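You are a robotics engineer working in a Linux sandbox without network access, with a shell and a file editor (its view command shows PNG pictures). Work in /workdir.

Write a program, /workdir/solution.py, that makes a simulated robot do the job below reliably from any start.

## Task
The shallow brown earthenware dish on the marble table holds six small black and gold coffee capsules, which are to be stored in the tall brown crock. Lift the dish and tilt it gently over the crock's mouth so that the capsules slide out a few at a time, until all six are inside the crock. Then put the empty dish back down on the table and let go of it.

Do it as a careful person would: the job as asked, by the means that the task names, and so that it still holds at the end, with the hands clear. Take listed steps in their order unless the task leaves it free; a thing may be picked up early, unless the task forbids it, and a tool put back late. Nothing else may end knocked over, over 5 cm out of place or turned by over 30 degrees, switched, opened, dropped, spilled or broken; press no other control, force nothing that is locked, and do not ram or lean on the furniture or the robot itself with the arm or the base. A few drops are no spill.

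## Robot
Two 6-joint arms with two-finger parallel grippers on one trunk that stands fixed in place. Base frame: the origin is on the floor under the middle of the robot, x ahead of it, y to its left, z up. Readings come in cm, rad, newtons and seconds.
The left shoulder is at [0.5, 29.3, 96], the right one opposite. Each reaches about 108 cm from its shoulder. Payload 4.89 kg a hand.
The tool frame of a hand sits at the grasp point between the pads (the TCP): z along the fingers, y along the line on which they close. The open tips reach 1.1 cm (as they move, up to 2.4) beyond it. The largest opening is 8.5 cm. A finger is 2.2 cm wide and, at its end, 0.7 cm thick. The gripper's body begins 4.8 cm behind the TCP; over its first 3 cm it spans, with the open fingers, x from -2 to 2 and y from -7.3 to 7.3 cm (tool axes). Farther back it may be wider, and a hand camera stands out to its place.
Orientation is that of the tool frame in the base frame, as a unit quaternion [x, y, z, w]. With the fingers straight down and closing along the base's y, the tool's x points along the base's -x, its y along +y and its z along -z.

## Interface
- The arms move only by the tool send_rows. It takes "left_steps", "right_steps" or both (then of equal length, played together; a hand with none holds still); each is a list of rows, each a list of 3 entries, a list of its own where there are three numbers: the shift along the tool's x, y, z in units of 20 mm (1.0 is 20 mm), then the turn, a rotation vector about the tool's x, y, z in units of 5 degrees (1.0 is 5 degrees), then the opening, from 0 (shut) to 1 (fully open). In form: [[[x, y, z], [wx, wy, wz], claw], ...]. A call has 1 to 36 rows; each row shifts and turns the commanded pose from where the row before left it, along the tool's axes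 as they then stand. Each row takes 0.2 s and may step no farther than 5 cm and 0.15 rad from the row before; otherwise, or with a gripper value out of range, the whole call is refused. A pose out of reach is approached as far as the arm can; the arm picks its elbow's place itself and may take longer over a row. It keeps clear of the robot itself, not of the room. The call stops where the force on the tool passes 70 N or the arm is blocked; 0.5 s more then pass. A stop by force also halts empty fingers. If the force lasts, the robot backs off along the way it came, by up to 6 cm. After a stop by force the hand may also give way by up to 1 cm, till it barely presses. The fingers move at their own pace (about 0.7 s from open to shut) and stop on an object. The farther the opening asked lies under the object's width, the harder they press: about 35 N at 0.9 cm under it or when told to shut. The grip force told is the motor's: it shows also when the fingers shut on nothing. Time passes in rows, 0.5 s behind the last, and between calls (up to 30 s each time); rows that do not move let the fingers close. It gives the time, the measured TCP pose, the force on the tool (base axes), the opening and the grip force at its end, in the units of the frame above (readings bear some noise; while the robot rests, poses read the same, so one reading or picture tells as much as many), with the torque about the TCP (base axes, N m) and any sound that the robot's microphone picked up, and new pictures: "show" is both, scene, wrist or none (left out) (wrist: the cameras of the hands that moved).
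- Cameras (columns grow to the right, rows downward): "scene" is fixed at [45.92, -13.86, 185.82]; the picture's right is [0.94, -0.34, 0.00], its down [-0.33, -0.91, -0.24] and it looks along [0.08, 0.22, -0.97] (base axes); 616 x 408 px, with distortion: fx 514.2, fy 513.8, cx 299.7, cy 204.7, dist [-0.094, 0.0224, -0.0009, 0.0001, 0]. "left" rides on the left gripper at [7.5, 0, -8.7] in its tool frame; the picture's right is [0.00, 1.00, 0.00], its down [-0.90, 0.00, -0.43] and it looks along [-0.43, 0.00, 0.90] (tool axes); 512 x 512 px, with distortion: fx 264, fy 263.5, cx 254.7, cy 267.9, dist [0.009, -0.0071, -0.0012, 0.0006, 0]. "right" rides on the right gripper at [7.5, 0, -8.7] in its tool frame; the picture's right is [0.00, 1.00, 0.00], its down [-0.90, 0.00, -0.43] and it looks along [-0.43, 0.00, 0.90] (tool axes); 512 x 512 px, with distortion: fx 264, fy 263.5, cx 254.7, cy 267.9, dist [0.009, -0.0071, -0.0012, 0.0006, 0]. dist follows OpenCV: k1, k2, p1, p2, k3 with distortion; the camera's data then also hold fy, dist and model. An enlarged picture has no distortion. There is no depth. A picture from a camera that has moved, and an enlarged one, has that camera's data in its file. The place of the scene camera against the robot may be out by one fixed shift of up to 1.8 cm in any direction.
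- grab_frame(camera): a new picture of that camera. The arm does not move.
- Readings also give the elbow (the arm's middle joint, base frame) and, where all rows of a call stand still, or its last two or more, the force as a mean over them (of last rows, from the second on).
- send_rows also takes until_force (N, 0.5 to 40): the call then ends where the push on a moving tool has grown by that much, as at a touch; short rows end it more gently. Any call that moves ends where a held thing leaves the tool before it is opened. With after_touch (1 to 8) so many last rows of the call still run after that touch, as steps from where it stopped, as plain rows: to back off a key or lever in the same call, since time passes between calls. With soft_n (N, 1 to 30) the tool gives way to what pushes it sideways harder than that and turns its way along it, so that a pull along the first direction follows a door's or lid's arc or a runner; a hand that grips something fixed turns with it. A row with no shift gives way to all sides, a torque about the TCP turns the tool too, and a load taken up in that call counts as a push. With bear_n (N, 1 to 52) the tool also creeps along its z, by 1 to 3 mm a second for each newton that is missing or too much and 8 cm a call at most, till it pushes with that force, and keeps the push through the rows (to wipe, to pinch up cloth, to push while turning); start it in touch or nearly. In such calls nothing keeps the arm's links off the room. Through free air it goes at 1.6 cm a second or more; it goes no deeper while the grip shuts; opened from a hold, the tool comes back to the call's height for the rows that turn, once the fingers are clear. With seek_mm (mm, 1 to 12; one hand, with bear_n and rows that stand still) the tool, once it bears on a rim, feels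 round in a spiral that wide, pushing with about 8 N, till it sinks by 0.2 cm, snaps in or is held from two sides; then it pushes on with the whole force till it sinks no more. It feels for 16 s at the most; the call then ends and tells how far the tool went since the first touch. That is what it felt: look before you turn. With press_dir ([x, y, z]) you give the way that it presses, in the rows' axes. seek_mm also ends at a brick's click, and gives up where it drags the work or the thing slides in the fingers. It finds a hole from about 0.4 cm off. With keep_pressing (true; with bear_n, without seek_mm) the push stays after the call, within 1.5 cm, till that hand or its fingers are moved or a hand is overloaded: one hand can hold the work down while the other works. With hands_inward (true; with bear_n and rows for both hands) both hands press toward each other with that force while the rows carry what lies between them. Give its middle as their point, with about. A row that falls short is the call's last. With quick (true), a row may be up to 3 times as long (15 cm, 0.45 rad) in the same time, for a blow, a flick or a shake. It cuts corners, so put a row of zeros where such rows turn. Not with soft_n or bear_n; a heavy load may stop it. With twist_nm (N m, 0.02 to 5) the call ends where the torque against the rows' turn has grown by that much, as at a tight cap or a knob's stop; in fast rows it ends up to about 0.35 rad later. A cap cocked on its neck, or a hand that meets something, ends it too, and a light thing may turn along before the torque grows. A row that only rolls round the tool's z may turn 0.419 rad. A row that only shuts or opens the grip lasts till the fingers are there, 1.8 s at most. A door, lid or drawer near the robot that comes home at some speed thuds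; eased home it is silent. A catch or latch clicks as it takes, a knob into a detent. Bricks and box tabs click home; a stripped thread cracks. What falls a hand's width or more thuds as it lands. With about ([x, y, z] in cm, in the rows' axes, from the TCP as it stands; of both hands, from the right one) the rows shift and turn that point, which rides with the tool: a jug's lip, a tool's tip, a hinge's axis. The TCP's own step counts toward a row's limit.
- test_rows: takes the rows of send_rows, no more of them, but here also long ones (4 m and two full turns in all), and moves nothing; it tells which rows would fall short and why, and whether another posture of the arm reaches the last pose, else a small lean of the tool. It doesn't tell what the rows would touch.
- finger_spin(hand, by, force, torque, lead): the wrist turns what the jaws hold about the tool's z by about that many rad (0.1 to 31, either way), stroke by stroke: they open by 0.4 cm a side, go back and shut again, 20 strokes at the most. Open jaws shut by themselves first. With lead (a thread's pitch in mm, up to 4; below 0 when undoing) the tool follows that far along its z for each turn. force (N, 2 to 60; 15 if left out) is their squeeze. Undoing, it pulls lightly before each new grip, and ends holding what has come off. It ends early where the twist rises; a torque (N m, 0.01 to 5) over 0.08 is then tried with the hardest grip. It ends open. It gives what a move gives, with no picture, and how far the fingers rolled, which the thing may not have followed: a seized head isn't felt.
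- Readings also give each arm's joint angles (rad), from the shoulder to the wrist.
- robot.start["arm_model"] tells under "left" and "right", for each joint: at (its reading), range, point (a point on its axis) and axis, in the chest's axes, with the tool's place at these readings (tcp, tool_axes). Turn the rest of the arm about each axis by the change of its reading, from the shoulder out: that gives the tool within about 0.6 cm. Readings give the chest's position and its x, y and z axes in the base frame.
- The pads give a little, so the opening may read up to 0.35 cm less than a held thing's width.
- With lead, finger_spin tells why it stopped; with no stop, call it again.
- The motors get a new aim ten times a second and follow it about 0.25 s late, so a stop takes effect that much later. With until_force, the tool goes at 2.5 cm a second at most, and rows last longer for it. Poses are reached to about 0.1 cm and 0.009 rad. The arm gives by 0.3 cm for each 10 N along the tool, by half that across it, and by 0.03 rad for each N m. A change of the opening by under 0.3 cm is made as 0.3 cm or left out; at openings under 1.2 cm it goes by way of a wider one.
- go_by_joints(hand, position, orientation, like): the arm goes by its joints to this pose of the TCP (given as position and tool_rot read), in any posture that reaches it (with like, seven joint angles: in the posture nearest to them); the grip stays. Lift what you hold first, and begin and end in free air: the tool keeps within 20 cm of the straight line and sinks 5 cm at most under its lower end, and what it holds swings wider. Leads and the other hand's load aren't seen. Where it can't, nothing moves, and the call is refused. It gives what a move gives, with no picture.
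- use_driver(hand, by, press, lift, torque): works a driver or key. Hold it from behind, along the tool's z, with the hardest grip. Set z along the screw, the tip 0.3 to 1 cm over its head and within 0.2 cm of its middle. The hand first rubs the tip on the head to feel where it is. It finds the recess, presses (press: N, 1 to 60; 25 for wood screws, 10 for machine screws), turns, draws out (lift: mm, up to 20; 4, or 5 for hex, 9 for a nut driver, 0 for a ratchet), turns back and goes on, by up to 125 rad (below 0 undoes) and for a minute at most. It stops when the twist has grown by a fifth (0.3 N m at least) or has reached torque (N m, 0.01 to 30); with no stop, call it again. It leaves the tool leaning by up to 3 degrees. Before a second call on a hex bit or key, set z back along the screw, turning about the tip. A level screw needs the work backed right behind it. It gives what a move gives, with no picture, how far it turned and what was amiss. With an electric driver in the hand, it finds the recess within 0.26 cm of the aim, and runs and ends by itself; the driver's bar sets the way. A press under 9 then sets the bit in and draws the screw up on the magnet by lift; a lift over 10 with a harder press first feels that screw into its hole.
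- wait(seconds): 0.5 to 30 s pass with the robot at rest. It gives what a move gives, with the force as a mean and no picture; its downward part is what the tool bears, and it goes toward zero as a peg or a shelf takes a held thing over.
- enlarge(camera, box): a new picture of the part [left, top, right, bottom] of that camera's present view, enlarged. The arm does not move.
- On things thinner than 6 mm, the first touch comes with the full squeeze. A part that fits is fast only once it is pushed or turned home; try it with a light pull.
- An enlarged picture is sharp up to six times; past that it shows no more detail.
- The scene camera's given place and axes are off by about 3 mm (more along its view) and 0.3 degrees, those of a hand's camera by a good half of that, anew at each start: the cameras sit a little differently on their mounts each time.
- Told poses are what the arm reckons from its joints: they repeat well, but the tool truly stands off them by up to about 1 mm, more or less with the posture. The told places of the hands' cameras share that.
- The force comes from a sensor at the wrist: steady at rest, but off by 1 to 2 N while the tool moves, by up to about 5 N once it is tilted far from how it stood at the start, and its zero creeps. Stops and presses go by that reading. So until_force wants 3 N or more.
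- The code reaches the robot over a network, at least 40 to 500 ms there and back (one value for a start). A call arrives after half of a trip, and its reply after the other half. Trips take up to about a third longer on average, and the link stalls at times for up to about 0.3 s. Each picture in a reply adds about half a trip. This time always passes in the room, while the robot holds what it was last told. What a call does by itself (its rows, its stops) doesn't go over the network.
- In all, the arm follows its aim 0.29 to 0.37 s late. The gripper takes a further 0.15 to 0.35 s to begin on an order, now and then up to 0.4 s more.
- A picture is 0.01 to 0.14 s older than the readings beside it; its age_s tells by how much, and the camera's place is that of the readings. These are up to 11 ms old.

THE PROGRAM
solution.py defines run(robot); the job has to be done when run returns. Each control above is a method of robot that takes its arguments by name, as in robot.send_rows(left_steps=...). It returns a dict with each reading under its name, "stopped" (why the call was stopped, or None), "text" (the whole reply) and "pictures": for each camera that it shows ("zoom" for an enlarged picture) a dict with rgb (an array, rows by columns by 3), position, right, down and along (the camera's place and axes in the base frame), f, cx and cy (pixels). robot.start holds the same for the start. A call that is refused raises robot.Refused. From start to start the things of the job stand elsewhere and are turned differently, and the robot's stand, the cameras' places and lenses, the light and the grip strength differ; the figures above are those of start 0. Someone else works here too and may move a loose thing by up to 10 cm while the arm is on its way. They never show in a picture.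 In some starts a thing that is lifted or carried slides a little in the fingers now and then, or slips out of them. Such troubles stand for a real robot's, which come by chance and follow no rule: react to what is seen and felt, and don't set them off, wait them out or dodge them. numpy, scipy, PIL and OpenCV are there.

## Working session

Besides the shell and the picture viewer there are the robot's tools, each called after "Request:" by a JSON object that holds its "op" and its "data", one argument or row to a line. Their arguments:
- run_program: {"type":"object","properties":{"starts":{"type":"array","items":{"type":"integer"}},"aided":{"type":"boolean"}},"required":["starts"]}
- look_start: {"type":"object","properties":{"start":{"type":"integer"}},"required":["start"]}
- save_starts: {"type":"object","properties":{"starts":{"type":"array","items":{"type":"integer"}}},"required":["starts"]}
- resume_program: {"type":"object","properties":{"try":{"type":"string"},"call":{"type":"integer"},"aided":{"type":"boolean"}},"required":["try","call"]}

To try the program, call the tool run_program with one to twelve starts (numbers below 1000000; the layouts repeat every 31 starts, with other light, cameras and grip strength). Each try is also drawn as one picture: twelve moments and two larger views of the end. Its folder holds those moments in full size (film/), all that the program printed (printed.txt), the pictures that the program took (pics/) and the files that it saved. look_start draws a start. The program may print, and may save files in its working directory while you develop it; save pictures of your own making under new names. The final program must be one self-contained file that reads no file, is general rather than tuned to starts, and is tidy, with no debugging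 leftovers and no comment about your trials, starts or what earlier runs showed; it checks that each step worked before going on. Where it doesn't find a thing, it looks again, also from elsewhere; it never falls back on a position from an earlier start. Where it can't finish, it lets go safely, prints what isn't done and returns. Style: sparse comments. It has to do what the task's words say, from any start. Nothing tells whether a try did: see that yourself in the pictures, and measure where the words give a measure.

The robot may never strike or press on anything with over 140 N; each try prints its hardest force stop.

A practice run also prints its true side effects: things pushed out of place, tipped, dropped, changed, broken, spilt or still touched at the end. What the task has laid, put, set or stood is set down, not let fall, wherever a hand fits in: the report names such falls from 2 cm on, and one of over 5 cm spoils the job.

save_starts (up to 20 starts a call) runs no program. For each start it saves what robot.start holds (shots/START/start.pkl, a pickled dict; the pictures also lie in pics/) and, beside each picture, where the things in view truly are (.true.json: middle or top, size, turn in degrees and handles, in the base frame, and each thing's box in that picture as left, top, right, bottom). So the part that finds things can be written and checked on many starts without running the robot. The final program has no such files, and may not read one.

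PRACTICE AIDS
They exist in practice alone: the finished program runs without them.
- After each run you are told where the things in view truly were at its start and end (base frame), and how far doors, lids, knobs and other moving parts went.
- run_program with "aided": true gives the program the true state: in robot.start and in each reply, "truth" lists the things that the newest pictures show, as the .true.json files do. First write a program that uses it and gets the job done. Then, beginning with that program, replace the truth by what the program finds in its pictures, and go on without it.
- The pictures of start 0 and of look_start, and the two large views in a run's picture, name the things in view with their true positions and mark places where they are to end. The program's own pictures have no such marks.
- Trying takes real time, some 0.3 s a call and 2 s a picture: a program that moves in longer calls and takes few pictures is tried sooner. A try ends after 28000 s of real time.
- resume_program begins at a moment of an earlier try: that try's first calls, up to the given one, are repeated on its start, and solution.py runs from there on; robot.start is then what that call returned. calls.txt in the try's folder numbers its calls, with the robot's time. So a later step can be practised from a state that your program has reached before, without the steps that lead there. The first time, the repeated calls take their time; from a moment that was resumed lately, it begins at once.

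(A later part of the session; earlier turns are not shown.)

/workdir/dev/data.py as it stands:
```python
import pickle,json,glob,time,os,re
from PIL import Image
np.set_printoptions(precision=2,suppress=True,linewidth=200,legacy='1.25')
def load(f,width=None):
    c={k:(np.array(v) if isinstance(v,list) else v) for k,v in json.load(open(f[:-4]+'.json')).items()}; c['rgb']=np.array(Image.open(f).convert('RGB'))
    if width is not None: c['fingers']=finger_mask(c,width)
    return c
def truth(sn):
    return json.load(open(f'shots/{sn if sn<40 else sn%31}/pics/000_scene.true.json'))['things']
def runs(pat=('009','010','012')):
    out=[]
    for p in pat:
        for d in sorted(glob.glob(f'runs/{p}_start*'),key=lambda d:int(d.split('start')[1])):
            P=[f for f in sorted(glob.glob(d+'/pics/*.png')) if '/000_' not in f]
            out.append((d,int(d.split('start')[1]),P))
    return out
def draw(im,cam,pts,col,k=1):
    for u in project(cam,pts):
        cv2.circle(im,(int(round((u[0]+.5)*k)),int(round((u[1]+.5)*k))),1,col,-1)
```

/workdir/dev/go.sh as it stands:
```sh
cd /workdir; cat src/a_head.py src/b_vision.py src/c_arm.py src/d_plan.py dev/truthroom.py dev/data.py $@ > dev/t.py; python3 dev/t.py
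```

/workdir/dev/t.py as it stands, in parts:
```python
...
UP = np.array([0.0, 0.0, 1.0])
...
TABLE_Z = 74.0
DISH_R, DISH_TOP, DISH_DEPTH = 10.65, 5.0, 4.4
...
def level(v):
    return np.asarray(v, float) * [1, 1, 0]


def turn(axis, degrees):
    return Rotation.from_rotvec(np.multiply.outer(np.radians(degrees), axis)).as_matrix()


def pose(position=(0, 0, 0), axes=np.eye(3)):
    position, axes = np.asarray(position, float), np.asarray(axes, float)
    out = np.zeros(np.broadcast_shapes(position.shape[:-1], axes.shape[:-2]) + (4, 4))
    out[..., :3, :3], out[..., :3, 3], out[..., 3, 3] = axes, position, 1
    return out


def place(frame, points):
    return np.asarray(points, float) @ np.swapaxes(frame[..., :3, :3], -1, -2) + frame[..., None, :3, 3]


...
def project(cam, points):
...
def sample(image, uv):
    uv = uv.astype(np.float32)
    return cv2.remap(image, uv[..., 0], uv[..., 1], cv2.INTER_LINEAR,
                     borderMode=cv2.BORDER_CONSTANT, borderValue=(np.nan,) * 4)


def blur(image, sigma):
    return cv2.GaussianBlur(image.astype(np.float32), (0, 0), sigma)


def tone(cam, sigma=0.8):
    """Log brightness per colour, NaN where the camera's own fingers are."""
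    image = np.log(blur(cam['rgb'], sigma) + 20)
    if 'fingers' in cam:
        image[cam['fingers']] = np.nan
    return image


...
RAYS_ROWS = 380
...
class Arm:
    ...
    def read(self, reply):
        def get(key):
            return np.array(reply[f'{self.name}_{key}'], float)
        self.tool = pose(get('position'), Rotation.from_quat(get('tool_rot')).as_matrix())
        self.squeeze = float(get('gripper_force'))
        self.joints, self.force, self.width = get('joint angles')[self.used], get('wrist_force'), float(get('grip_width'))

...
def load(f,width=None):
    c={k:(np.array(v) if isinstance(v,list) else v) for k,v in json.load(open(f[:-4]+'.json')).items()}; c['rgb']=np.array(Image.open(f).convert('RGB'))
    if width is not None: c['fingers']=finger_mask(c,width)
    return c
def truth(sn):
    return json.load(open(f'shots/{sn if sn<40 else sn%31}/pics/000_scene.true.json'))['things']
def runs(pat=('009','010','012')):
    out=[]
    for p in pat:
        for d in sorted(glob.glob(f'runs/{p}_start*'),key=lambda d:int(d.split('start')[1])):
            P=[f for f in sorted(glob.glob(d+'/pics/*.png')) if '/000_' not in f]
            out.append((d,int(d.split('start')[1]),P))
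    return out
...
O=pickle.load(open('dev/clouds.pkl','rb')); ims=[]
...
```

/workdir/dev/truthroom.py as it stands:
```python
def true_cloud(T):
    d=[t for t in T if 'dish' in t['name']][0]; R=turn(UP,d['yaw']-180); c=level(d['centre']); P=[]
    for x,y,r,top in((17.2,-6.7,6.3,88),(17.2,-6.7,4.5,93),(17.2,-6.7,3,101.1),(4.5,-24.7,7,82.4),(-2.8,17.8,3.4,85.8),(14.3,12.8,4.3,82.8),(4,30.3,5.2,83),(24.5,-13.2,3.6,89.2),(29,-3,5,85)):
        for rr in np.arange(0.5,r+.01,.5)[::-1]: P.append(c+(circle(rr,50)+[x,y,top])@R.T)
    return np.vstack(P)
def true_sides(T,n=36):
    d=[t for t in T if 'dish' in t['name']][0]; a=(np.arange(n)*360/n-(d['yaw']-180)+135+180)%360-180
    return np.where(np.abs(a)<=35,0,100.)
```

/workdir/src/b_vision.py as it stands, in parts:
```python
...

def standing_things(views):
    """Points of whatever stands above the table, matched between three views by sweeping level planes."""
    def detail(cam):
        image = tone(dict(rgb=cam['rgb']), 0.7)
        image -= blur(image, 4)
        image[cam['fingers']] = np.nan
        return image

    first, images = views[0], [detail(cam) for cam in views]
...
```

View /workdir/dev/a.png

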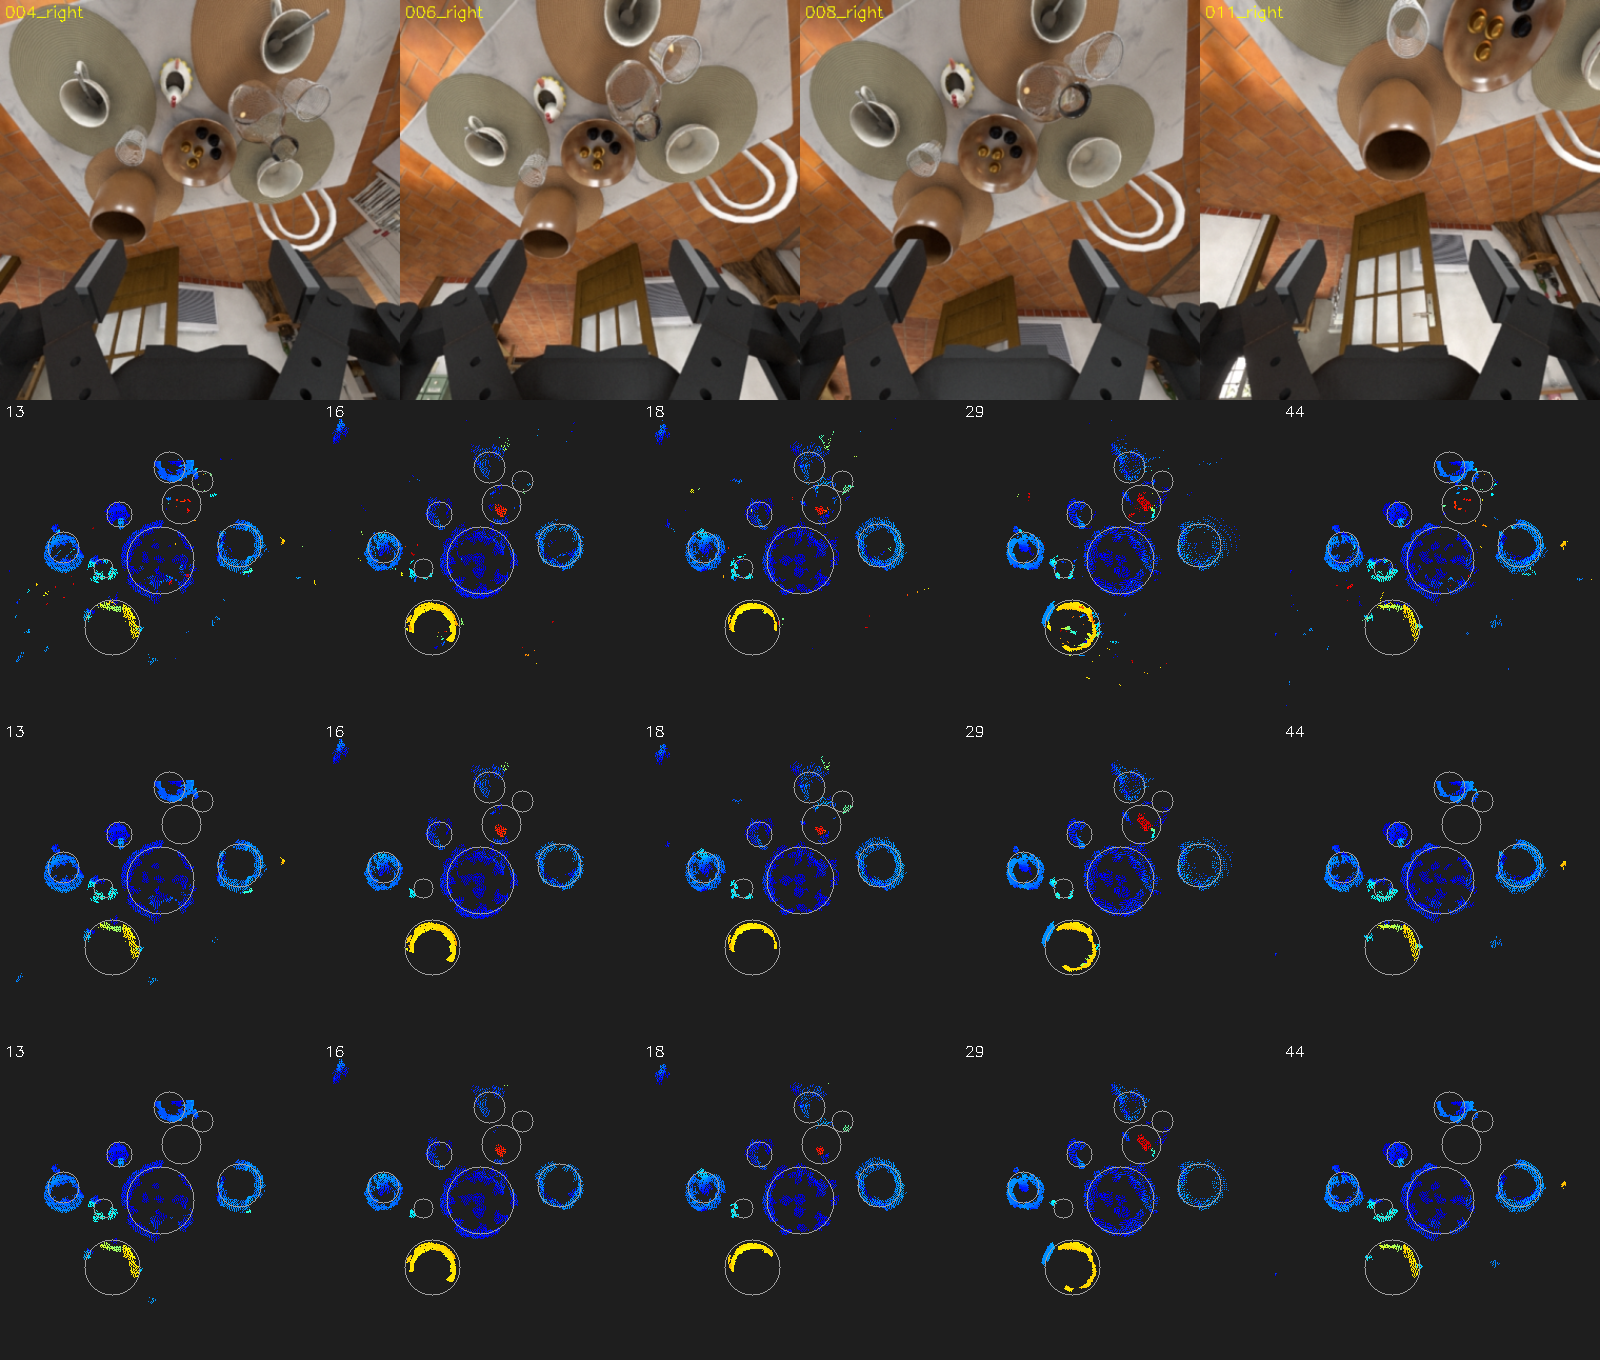

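```bash
cd /workdir; cat > dev/t14.py <<'E'
from multiprocessing import Pool
cv2.setNumThreads(1)
def sweep(views,pre,post,win,eps):
    def detail(cam):
        image = tone(dict(rgb=cam['rgb']), pre); image -= blur(image, post); image[cam['fingers']] = np.nan
        return image
    first, images = views[0], [detail(cam) for cam in views]
    base = images[0][:RAYS_ROWS]
    pixels = np.stack(np.meshgrid(np.arange(base.shape[1]), np.arange(RAYS_ROWS)), -1).astype(np.float32)
    lens = np.array([[first['f'], 0, first['cx']], [0, first['fy'], first['cy']], [0, 0, 1]])
    xy = cv2.undistortPoints(pixels.reshape(-1, 1, 2), lens, np.array(first['dist'], float)).reshape(pixels.shape)
    rays = xy[..., :1] * first['right'] + xy[..., 1:] * first['down'] + first['along']
    rays /= np.maximum(-rays[..., 2:], 0.2)
    above = first['position'][2] - TABLE_Z
    drops = 1 / np.linspace(1 / (above + 80), 1 / (above - 31), 90)
    sq=lambda a:blur(np.einsum('ijk,ijk->ij',a,a),win)
    texture, costs = sq(base), []
    for drop in drops:
        others = [sample(image, project(cam, first['position'] + rays * drop)) for cam, image in zip(views[1:], images[1:])]
        misfits = [(sq(base - o)+eps) / (texture + sq(o) + eps) for o in others]
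        costs.append(np.nan_to_num(np.maximum(*misfits), nan=1))
    costs = np.array(costs)
    best, drop = costs.min(0), drops[costs.argmin(0)]
    flat=costs[drops > above - 1.5].min(0); keep=(drop<above-2.5)&(best<0.6)
    s=(rays*drop[...,None])[keep]
    return first['position']+s,(s@first['along']/first['f'])**2,best[keep],flat[keep]
def job(a):
    (d,sn,P),par=a; V=[load(f,8.5) for f in P[:3]]; p,ar,b,fl=sweep(V[::-1],*par)
    T=truth(sn); q=(p-level(T[0]['centre']))@turn(UP,T[0]['yaw']-180); out=[]
    for th,mg in((0.3,0.2),(0.4,0.2),(0.5,0.2),(0.5,0.35)):
        k=(b<th)&(fl>b+mg)&(q[:,2]>89)&(np.hypot(*q[:,:2].T)<38)&(np.hypot(*(q[:,:2]-[-21.1,14.7]).T)>11.5)
        Q,A=q[k],ar[k]
        if not len(Q): out+=[0,0]; continue
        tr=cKDTree(Q*[1,1,1.6]); pa=np.array([A[n].sum() for n in tr.query_ball_point(tr.data,4.0)])
        car=np.hypot(*(Q[:,:2]-[17.2,-6.7]).T)<6; far=(np.hypot(*(Q[:,:2]-[17.2,-6.7]).T)>12)&(np.hypot(*(Q[:,:2]-[4,30.3]).T)>7)
        out+=[pa[car&(Q[:,2]>97)].max(initial=0),pa[far].max(initial=0)]
    return out
R=runs(('014',))+runs(('010',))[:5]
for par in((0.7,4,2.5,0.002),(1.2,6,3.5,0.002),(1.8,9,4.5,0.002),(1.2,6,3.5,0.01)):
    with Pool(2) as p: O=np.array(p.map(job,[(r,par) for r in R]))
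    print(par)
    for j in range(4): print('   car',O[:5,2*j].round(1),'phantom',O[:,2*j+1].round(1))
E
timeout 500 sh dev/go.sh dev/t14.py
```

```text
(0.7, 4, 2.5, 0.002)
   car [ 0.9  8.2  5.8 14.3  2. ] phantom [0.1 3.4 2.7 0.4 0.1 0.1 1.1 2.5 1.7 0.2]
   car [ 4.   9.8  7.7 17.7  5.4] phantom [0.6 4.1 2.8 0.9 0.6 0.8 2.5 3.4 2.9 0.7]
   car [ 9.8 11.1  9.4 20.   9.1] phantom [3.6 4.1 3.6 1.9 1.5 2.4 3.6 4.  3.8 1.5]
   car [ 8.4 10.2  8.5 19.3  8.2] phantom [3.4 1.9 2.2 1.9 1.3 2.4 3.6 4.  3.8 1.4]
(1.2, 6, 3.5, 0.002)
   car [ 1.2  7.   5.2 17.3  1.2] phantom [0.  3.7 5.5 0.2 0.  0.  0.6 0.9 1.5 1. ]
   car [ 5.4  9.2  7.4 19.4  5. ] phantom [1.3 5.8 6.7 1.2 1.1 0.5 1.7 1.5 2.3 2. ]
   car [10.9 11.7  8.9 21.1  9. ] phantom [3.9 7.8 7.4 2.2 2.7 1.4 3.2 2.  3.8 4.1]
   car [ 7.9 11.1  8.5 20.4  7.6] phantom [2.6 6.  4.6 2.1 2.7 1.4 3.2 2.  3.8 4.1]
(1.8, 9, 4.5, 0.002)
   car [ 1.3  0.9  0.8 17.8  0.2] phantom [1.1 7.9 7.2 1.3 0.6 0.  2.2 0.2 0.9 1.7]
   car [ 4.5  4.   3.3 20.9  4.1] phantom [2.3 9.8 8.5 2.7 2.3 0.7 3.5 2.  2.6 3.3]
   car [ 8.6  7.9  5.5 22.1  9.7] phantom [ 3.7 11.5  8.6  3.6  5.1  2.   5.9  4.4  6.1  4.4]
   car [ 6.5  7.4  5.3 21.4  7. ] phantom [ 3.7 10.8  7.1  3.5  5.1  2.   5.9  4.4  6.1  4.4]
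(1.2, 6, 3.5, 0.01)
   car [ 0.6  6.4  4.8 16.4  0.3] phantom [0.  3.5 4.6 0.2 0.  0.  0.  0.9 1.5 1. ]
   car [ 3.6  8.8  6.9 19.4  4.1] phantom [0.1 3.8 5.9 0.7 0.2 0.4 1.2 1.5 2.2 2. ]
   car [ 8.3 11.3  9.  21.2  7.7] phantom [0.5 7.  6.8 1.8 1.1 1.2 3.1 2.  3.7 4. ]
   car [ 6.3 10.7  8.7 20.2  6.7] phantom [0.5 4.4 3.8 1.8 0.7 1.2 3.1 2.  3.7 4. ]
```

```bash
cd /workdir; python3 - <<'E'
s=open('src/b_vision.py').read()
i=s.index('def standing_things')
s=s[:i]+'''def capsule_area(cam, dish):
    """The area in square cm that capsules cover in the dish; black and gold are both much darker in blue than it."""
    cell = 0.2
    s = np.arange(-DISH_R, DISH_R, cell)
    grid = np.stack([*np.meshgrid(s, s), np.zeros((len(s), len(s)))], -1)
    blue = sample(tone(cam), project(cam, place(dish, grid)))[..., 2]
    inside = (np.linalg.norm(grid, axis=-1) < DISH_R - 1.3) & np.isfinite(blue)
    if not inside.any():
        return 0.0
    blue = np.minimum(np.where(inside, blue, np.inf), np.percentile(blue[inside], PERC))

    def disc(width):
        return cv2.getStructuringElement(cv2.MORPH_ELLIPSE, (int(width / cell) | 1,) * 2)
    dents = cv2.morphologyEx(blue.astype(np.float32), cv2.MORPH_BLACKHAT, disc(WIDE)) > DENT
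    return cv2.morphologyEx(dents.astype(np.uint8), cv2.MORPH_OPEN, disc(1.0)).sum() * cell ** 2


def standing_things(views):
    """Points of whatever stands above the table, matched between three views by sweeping level planes."""
    def detail(cam):
        image = tone(dict(rgb=cam['rgb']), 0.7)
        image -= blur(image, 4)
        image[cam['fingers']] = np.nan
        return image

    def energy(image):
        return blur(np.einsum('ijk,ijk->ij', image, image), 2.5)

    first, images = views[0], [detail(cam) for cam in views]
    base = images[0][:380]
    pixels = np.stack(np.meshgrid(np.arange(base.shape[1]), np.arange(base.shape[0])), -1).astype(np.float32)
    lens = np.array([[first['f'], 0, first['cx']], [0, first['fy'], first['cy']], [0, 0, 1]])
    xy = cv2.undistortPoints(pixels.reshape(-1, 1, 2), lens, np.array(first['dist'], float)).reshape(pixels.shape)
    rays = xy[..., :1] * first['right'] + xy[..., 1:] * first['down'] + first['along']
    rays /= np.maximum(-rays[..., 2:], 0.2)
    above = first['position'][2] - TABLE_Z
    drops = 1 / np.linspace(1 / (above + 80), 1 / (above - 31), 90)
    texture, costs = energy(base) + 0.002, []
    for drop in drops:
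        points = first['position'] + rays * drop
        others = [sample(image, project(cam, points)) for cam, image in zip(views[1:], images[1:])]
        misfits = [(energy(base - other) + 0.002) / (texture + energy(other)) for other in others]
        costs.append(np.nan_to_num(np.maximum(*misfits), nan=1))
    costs = np.array(costs)
    best, drop = costs.min(0), drops[costs.argmin(0)]
    sure = (drop < above - 2.5) & (best < 0.5) & (costs[drops > above - 1.5].min(0) > best + 0.35)

    # Chance matches make only small patches.
    sights = (rays * drop[..., None])[sure][::3]
    areas = 3 * (sights @ first['along'] / first['f']) ** 2
    cloud = cKDTree(sights * [1, 1, 1.6])
    patches = np.array([areas[near].sum() for near in cloud.query_ball_point(cloud.data, 4.0)])
    return first['position'] + sights[patches > 5.5]
PERC,WIDE,DENT=60,9,0.4
'''
open('src/b_vision.py','w').write(s)
E
cat > dev/t15.py <<'E'
D=[]
for d,sn,P in runs():
    R=pickle.load(open(d+'/rec.pkl','rb'))
    if sn in(10,18): continue
    for tag,cam,tool,hold,T,w in R:
        F=tool@np.linalg.inv(hold); q=[place(np.linalg.inv(F),[t['centre']])[0] for t in T if 'capsule' in t['name']]
        n=sum(np.hypot(*p[:2])<10.7 and -5<p[2]<1.5 for p in q); D.append((sn,n,np.degrees(np.arccos(min(1,F[2,2]))),cam,F))
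    T=truth(sn); D.append((sn,7,0,load(P[2],8.5),pose(level(T[0]['centre'])+79*UP)))
n=np.array([d[1] for d in D]); tl=np.array([d[2] for d in D])
for PERC,WIDE,DENT in((60,9,.3),(60,9,.4),(60,9,.5),(40,9,.3),(40,9,.4),(60,6,.4)):
    A=np.array([capsule_area(d[3],d[4]) for d in D])
    print(PERC,WIDE,DENT,'empty tilted',np.sort(A[(n==0)&(tl>45)])[-4:].round(1),'empty level',np.sort(A[(n==0)&(tl<45)])[-4:].round(1),'one',np.sort(A[n==1]).round(1),'two',np.sort(A[n==2]).round(1),'six',np.sort(A[n==6])[:3].round(1),'top',np.sort(A[n==7])[:3].round(1))
E
timeout 500 sh dev/go.sh dev/t15.py
```

```text
60 9 0.3 empty tilted [41.3 42.  45.3 51.5] empty level [47.6 56.3 63.2 73.5] one [ 7.1  9.8 21.7 22.6] two [24.9 26.4 46.5 86.5] six [21.4 24.6 25.1] top [46.  46.4 47. ]
60 9 0.4 empty tilted [29.7 32.  32.1 36.2] empty level [21.4 35.2 36.5 58.6] one [ 7.   8.7 19.4 19.6] two [19.3 21.4 40.3 64.4] six [17.8 22.3 22.4] top [34.4 36.  36.4]
60 9 0.5 empty tilted [21.3 22.1 23.  24.1] empty level [ 7.8 11.2 28.3 30.2] one [ 6.9  7.1 17.6 18. ] two [16.8 19.4 36.6 44.1] six [16.5 17.5 19. ] top [26.5 27.2 27.6]
40 9 0.3 empty tilted [25.8 27.2 30.7 32.4] empty level [14.6 16.  19.5 30.3] one [ 7.   8.8 19.9 20.4] two [19.4 20.5 35.7 40. ] six [18.2 19.4 21.1] top [34.2 34.2 35.1]
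40 9 0.4 empty tilted [20.1 20.5 21.1 22.9] empty level [ 6.4  6.8  7.6 21.1] one [ 6.9  7.2 18.  18.4] two [17.1 18.2 31.1 36.4] six [16.7 17.2 17.8] top [25.2 25.7 26.2]
60 6 0.4 empty tilted [23.8 24.  27.6 31.3] empty level [16.1 16.5 18.8 31. ] one [ 7.   8.7 19.4 19.6] two [19.3 21.4 37.4 46.9] six [17.8 22.3 22.4] top [34.4 36.  36.4]
```

```bash
cd /workdir && ls -la . src dev runs | head -120 && cat src/a_head.py
```

```text
.:
total 72
drwxr-xr-x  9 agent agent  4096 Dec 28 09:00 .
drwxr-xr-x 22 root  root   4096 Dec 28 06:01 ..
drwx------  3 agent agent  4096 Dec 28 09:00 .config
drwxr-xr-x  2 agent agent  4096 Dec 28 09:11 dev
drwxr-xr-x  2 agent agent  4096 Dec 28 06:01 pics
drwxr-xr-x 46 agent agent  4096 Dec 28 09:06 runs
drwxr-xr-x 42 agent agent  4096 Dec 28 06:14 shots
-rw-r--r--  1 agent agent 32974 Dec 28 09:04 solution.py
drwxr-xr-x  2 agent agent  4096 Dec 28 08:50 src
drwxr-xr-x  3 agent agent  4096 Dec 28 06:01 start0

dev:
total 22768
drwxr-xr-x 2 agent agent    4096 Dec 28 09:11 .
drwxr-xr-x 9 agent agent    4096 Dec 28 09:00 ..
-rw-r--r-- 1 agent agent 1182242 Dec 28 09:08 a.png
-rw-r--r-- 1 agent agent  933992 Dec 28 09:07 b.png
-rw-r--r-- 1 agent agent    2616 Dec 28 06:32 base.py
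-rw-r--r-- 1 agent agent 5808666 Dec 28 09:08 clouds.pkl
-rw-r--r-- 1 agent agent     947 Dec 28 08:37 data.py
-rw-r--r-- 1 agent agent    1141 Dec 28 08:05 e1.py
-rw-r--r-- 1 agent agent     650 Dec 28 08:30 e2.py
-rw-r--r-- 1 agent agent     807 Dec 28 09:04 e3.py
-rw-r--r-- 1 agent agent     135 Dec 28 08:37 go.sh
-rw-r--r-- 1 agent agent    2045 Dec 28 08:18 hooks.py
-rw-r--r-- 1 agent agent    1340 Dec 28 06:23 kin.py
-rw-r--r-- 1 agent agent 5154219 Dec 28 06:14 m0.png
-rw-r--r-- 1 agent agent 5154242 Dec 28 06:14 m12.png
-rw-r--r-- 1 agent agent 4877810 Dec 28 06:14 m24.png
-rw-r--r-- 1 agent agent    1282 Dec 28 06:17 meas.py
-rw-r--r-- 1 agent agent     134 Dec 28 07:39 mk.sh
-rw-r--r-- 1 agent agent     616 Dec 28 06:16 mont.py
-rw-r--r-- 1 agent agent     830 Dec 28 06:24 pourgeo.py
-rw-r--r-- 1 agent agent    1352 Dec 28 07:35 stereo.py
-rw-r--r-- 1 agent agent     897 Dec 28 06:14 summ.py
-rw-r--r-- 1 agent agent   27699 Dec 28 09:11 t.py
-rw-r--r-- 1 agent agent    6583 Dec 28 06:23 t1.py
-rw-r--r-- 1 agent agent     345 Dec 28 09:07 t10.py
-rw-r--r-- 1 agent agent    1019 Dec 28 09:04 t11.py
-rw-r--r-- 1 agent agent     183 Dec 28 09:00 t12.py
-rw-r--r-- 1 agent agent     182 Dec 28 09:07 t13.py
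-rw-r--r-- 1 agent agent    2568 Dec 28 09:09 t14.py
-rw-r--r-- 1 agent agent     936 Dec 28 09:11 t15.py
-rw-r--r-- 1 agent agent    3522 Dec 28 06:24 t2.py
-rw-r--r-- 1 agent agent    5547 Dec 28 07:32 t3.py
-rw-r--r-- 1 agent agent     687 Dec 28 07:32 t3b.py
-rw-r--r-- 1 agent agent    7079 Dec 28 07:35 t4.py
-rw-r--r-- 1 agent agent    1297 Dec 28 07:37 t5.py
-rw-r--r-- 1 agent agent     644 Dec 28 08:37 t6.py
-rw-r--r-- 1 agent agent     689 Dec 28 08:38 t7.py
-rw-r--r-- 1 agent agent    2283 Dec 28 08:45 t8.py
-rw-r--r-- 1 agent agent     119 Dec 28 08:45 t8b.py
-rw-r--r-- 1 agent agent    1247 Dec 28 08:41 t9.py
-rw-r--r-- 1 agent agent     595 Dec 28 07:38 truthroom.py
-rw-r--r-- 1 agent agent    2244 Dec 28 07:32 vis.py
-rw-r--r-- 1 agent agent     764 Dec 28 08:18 wsum.py

runs:
total 184
drwxr-xr-x 46 agent agent 4096 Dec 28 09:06 .
drwxr-xr-x  9 agent agent 4096 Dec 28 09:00 ..
drwxr-xr-x  4 agent agent 4096 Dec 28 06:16 003_start0
drwxr-xr-x  4 agent agent 4096 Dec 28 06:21 004_start0
drwxr-xr-x  4 agent agent 4096 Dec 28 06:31 005_start0
drwxr-xr-x  4 agent agent 4096 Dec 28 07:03 006_start0
drwxr-xr-x  4 agent agent 4096 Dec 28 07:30 007_start0
drwxr-xr-x  4 agent agent 4096 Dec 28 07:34 008_start0
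drwxr-xr-x  4 agent agent 4096 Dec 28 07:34 008_start13
drwxr-xr-x  4 agent agent 4096 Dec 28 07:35 008_start16
drwxr-xr-x  4 agent agent 4096 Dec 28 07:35 008_start25
drwxr-xr-x  4 agent agent 4096 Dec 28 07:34 008_start29
drwxr-xr-x  4 agent agent 4096 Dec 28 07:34 008_start3
drwxr-xr-x  4 agent agent 4096 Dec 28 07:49 009_start0
drwxr-xr-x  4 agent agent 4096 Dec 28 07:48 009_start3
drwxr-xr-x  4 agent agent 4096 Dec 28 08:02 010_start1
drwxr-xr-x  4 agent agent 4096 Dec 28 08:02 010_start10
drwxr-xr-x  4 agent agent 4096 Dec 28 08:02 010_start11
drwxr-xr-x  4 agent agent 4096 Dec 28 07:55 010_start2
drwxr-xr-x  4 agent agent 4096 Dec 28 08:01 010_start4
drwxr-xr-x  4 agent agent 4096 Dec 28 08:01 010_start5
drwxr-xr-x  4 agent agent 4096 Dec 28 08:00 010_start6
drwxr-xr-x  4 agent agent 4096 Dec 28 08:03 010_start7
drwxr-xr-x  4 agent agent 4096 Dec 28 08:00 010_start8
drwxr-xr-x  4 agent agent 4096 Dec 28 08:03 010_start9
drwxr-xr-x  4 agent agent 4096 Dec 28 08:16 011_start0
drwxr-xr-x  4 agent agent 4096 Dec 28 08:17 011_start10
drwxr-xr-x  4 agent agent 4096 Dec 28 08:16 011_start3
drwxr-xr-x  4 agent agent 4096 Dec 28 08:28 012_start14
drwxr-xr-x  4 agent agent 4096 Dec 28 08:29 012_start15
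drwxr-xr-x  4 agent agent 4096 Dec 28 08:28 012_start17
drwxr-xr-x  4 agent agent 4096 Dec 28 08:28 012_start18
drwxr-xr-x  4 agent agent 4096 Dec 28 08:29 012_start19
drwxr-xr-x  4 agent agent 4096 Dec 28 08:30 012_start20
drwxr-xr-x  4 agent agent 4096 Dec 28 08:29 012_start21
drwxr-xr-x  4 agent agent 4096 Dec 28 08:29 012_start22
drwxr-xr-x  4 agent agent 4096 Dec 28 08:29 012_start23
drwxr-xr-x  4 agent agent 4096 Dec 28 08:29 012_start24
drwxr-xr-x  4 agent agent 4096 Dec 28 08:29 012_start26
drwxr-xr-x  4 agent agent 4096 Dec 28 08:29 012_start27
drwxr-xr-x  4 agent agent 4096 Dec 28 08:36 013_start18
drwxr-xr-x  4 agent agent 4096 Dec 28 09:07 014_start13
drwxr-xr-x  4 agent agent 4096 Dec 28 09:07 014_start16
drwxr-xr-x  4 agent agent 4096 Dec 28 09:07 014_start18
drwxr-xr-x  4 agent agent 4096 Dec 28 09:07 014_start29
drwxr-xr-x  4 agent agent 4096 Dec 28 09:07 014_start44

src:
total 52
drwxr-xr-x 2 agent agent 4096 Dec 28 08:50 .
drwxr-xr-x 9 agent agent 4096 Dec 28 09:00 ..
-rw-r--r-- 1 agent agent 4569 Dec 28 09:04 a_head.py
-rw-r--r-- 1 agent agent 8982 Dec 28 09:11 b_vision.py
-rw-r--r-- 1 agent agent 5336 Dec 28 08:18 c_arm.py
-rw-r--r-- 1 agent agent 6334 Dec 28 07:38 d_plan.py
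-rw-r--r-- 1 agent agent 5281 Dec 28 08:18 e_job.py
"""Pour the coffee capsules from the earthenware dish into the crock and put the dish back."""
import itertools

import cv2
import numpy as np
from scipy import ndimage
from scipy.spatial import cKDTree
from scipy.spatial.transform import Rotation

UP = np.array([0.0, 0.0, 1.0])

# Sizes in cm. The dish's frame sits in the middle of its rim, z up and x towards the grip.
TABLE_Z = 74.0
DISH_R, DISH_TOP, DISH_DEPTH = 10.65, 5.0, 4.4
BEND_R, BEND_DEPTH = 10.0, 2.5
DISH_PROFILE = np.array([(0, -4.4), (7.5, -4.4), (10.0, -2.5), (10.75, -0.2), (10.6, 0), (0, 0)])
MOUTH_R, MOUTH_OUTER_R, CROCK_R, CROCK_TOP = 6.9, 7.4, 9.0, 20.3

# The fingers reach past the bend of the wall, which gives a three-point hold.
GRIP_POINT = np.array([9.9, 0.0, -1.5])
GRIP_LEAN = 36
GRIP_OPENING = 0.28

LIP_BACK = 2.0
POUR_GAP = 1.2
FULL_TILT = 105
CARRY_GAP = 3.0

CAMERA_AT = np.array([7.5, 0.0, -8.7])
CAMERA_AXES = np.array([[0, -0.9026, -0.4304], [1, 0, 0], [0, -0.4304, 0.9026]])


class Trouble(Exception):
    pass


# ---------------------------------------------------------------- geometry

def unit(v):
    v = np.asarray(v, float)
    return v / np.linalg.norm(v, axis=-1, keepdims=True)


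def level(v):
    return np.asarray(v, float) * [1, 1, 0]


def turn(axis, degrees):
    return Rotation.from_rotvec(np.multiply.outer(np.radians(degrees), axis)).as_matrix()


def pose(position=(0, 0, 0), axes=np.eye(3)):
    position, axes = np.asarray(position, float), np.asarray(axes, float)
    out = np.zeros(np.broadcast_shapes(position.shape[:-1], axes.shape[:-2]) + (4, 4))
    out[..., :3, :3], out[..., :3, 3], out[..., 3, 3] = axes, position, 1
    return out


def place(frame, points):
    return np.asarray(points, float) @ np.swapaxes(frame[..., :3, :3], -1, -2) + frame[..., None, :3, 3]


def between(a, b, share):
    spin = Rotation.from_matrix(b[..., :3, :3] @ np.swapaxes(a[..., :3, :3], -1, -2)).as_rotvec()
    return pose(a[..., :3, 3] * (1 - share) + b[..., :3, 3] * share,
                Rotation.from_rotvec(spin * share).as_matrix() @ a[..., :3, :3])


def apart(a, b):
    return np.linalg.norm(a[:3, 3] - b[:3, 3]), Rotation.from_matrix(a[:3, :3].T @ b[:3, :3]).magnitude()


def circle(radius, count):
    t = np.linspace(0, 2 * np.pi, count, endpoint=False)
    return np.stack([radius * np.cos(t), radius * np.sin(t), 0 * t], 1)


def gap_to_dish(points):
    q = np.stack([np.hypot(points[..., 0], points[..., 1]), points[..., 2]], -1)[..., None, :] - DISH_PROFILE[:-1]
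    edge = np.diff(DISH_PROFILE, axis=0)
    along = np.clip((q * edge).sum(-1) / (edge * edge).sum(-1), 0, 1)
    gap = np.linalg.norm(q - along[..., None] * edge, axis=-1).min(-1)
    inside = (edge[:, 0] * q[..., 1] - edge[:, 1] * q[..., 0] > 0).all(-1)
    return np.where(inside, -gap, gap)


def lip_height(tilt):
    """The lowest height of the pouring lip over the mouth at which the dish stays clear of the crock."""
    mouth = np.vstack([circle(MOUTH_R, 60), circle(MOUTH_OUTER_R, 60)])
    axes, heights = turn([0, 1, 0], tilt), np.arange(9, -3, -0.05)
    centres = np.outer(heights, UP) - [LIP_BACK, 0, 0] - axes[:, 0] * DISH_R
    clear = gap_to_dish((mouth - centres[:, None]) @ axes).min(1) >= POUR_GAP
    return heights[np.argmin(clear) - 1]


LIP_TILTS = np.arange(0, 131, 10)
LIP_HEIGHTS = np.array([lip_height(t) for t in LIP_TILTS]) + (CARRY_GAP - POUR_GAP) * np.clip(1 - LIP_TILTS / 40, 0, 1)


def pouring(mouth, heading, lip, tilt):
    """The dish's pose when it pours towards `heading` over the rim point that lies `lip` degrees from the grip."""
    at = pose([-LIP_BACK, 0, np.interp(tilt, LIP_TILTS, LIP_HEIGHTS)], turn([0, 1, 0], tilt))
    return pose(mouth, turn(UP, heading)) @ at @ pose([-DISH_R, 0, 0], turn(UP, -np.asarray(lip)))


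def grip_frame(side, slant):
    """The tool in the dish's frame; `side` puts the camera left or right, `slant` swings the hand along the rim."""
    upright = np.array([[0, side, 0], [side, 0, 0], [0, 0, -1]], float)
    return pose(GRIP_POINT, turn([0, 1, 0], GRIP_LEAN) @ upright @ turn([0, 1, 0], slant))


def camera_pose(eye, target, above_centre=18):
    """A tool pose that shows the target above the fingers in the hand camera's picture."""
    sight = unit(np.asarray(target) - eye)
    right = unit(np.cross(UP, sight + [0.15, 0, 0]))
    right = unit(right - sight * (right @ sight))
    along = turn(right, -above_centre) @ sight
    axes = Rotation.from_matrix(np.column_stack([right, np.cross(along, right), along]) @ CAMERA_AXES.T).as_matrix()
    return pose(eye - axes @ CAMERA_AT, axes)
```

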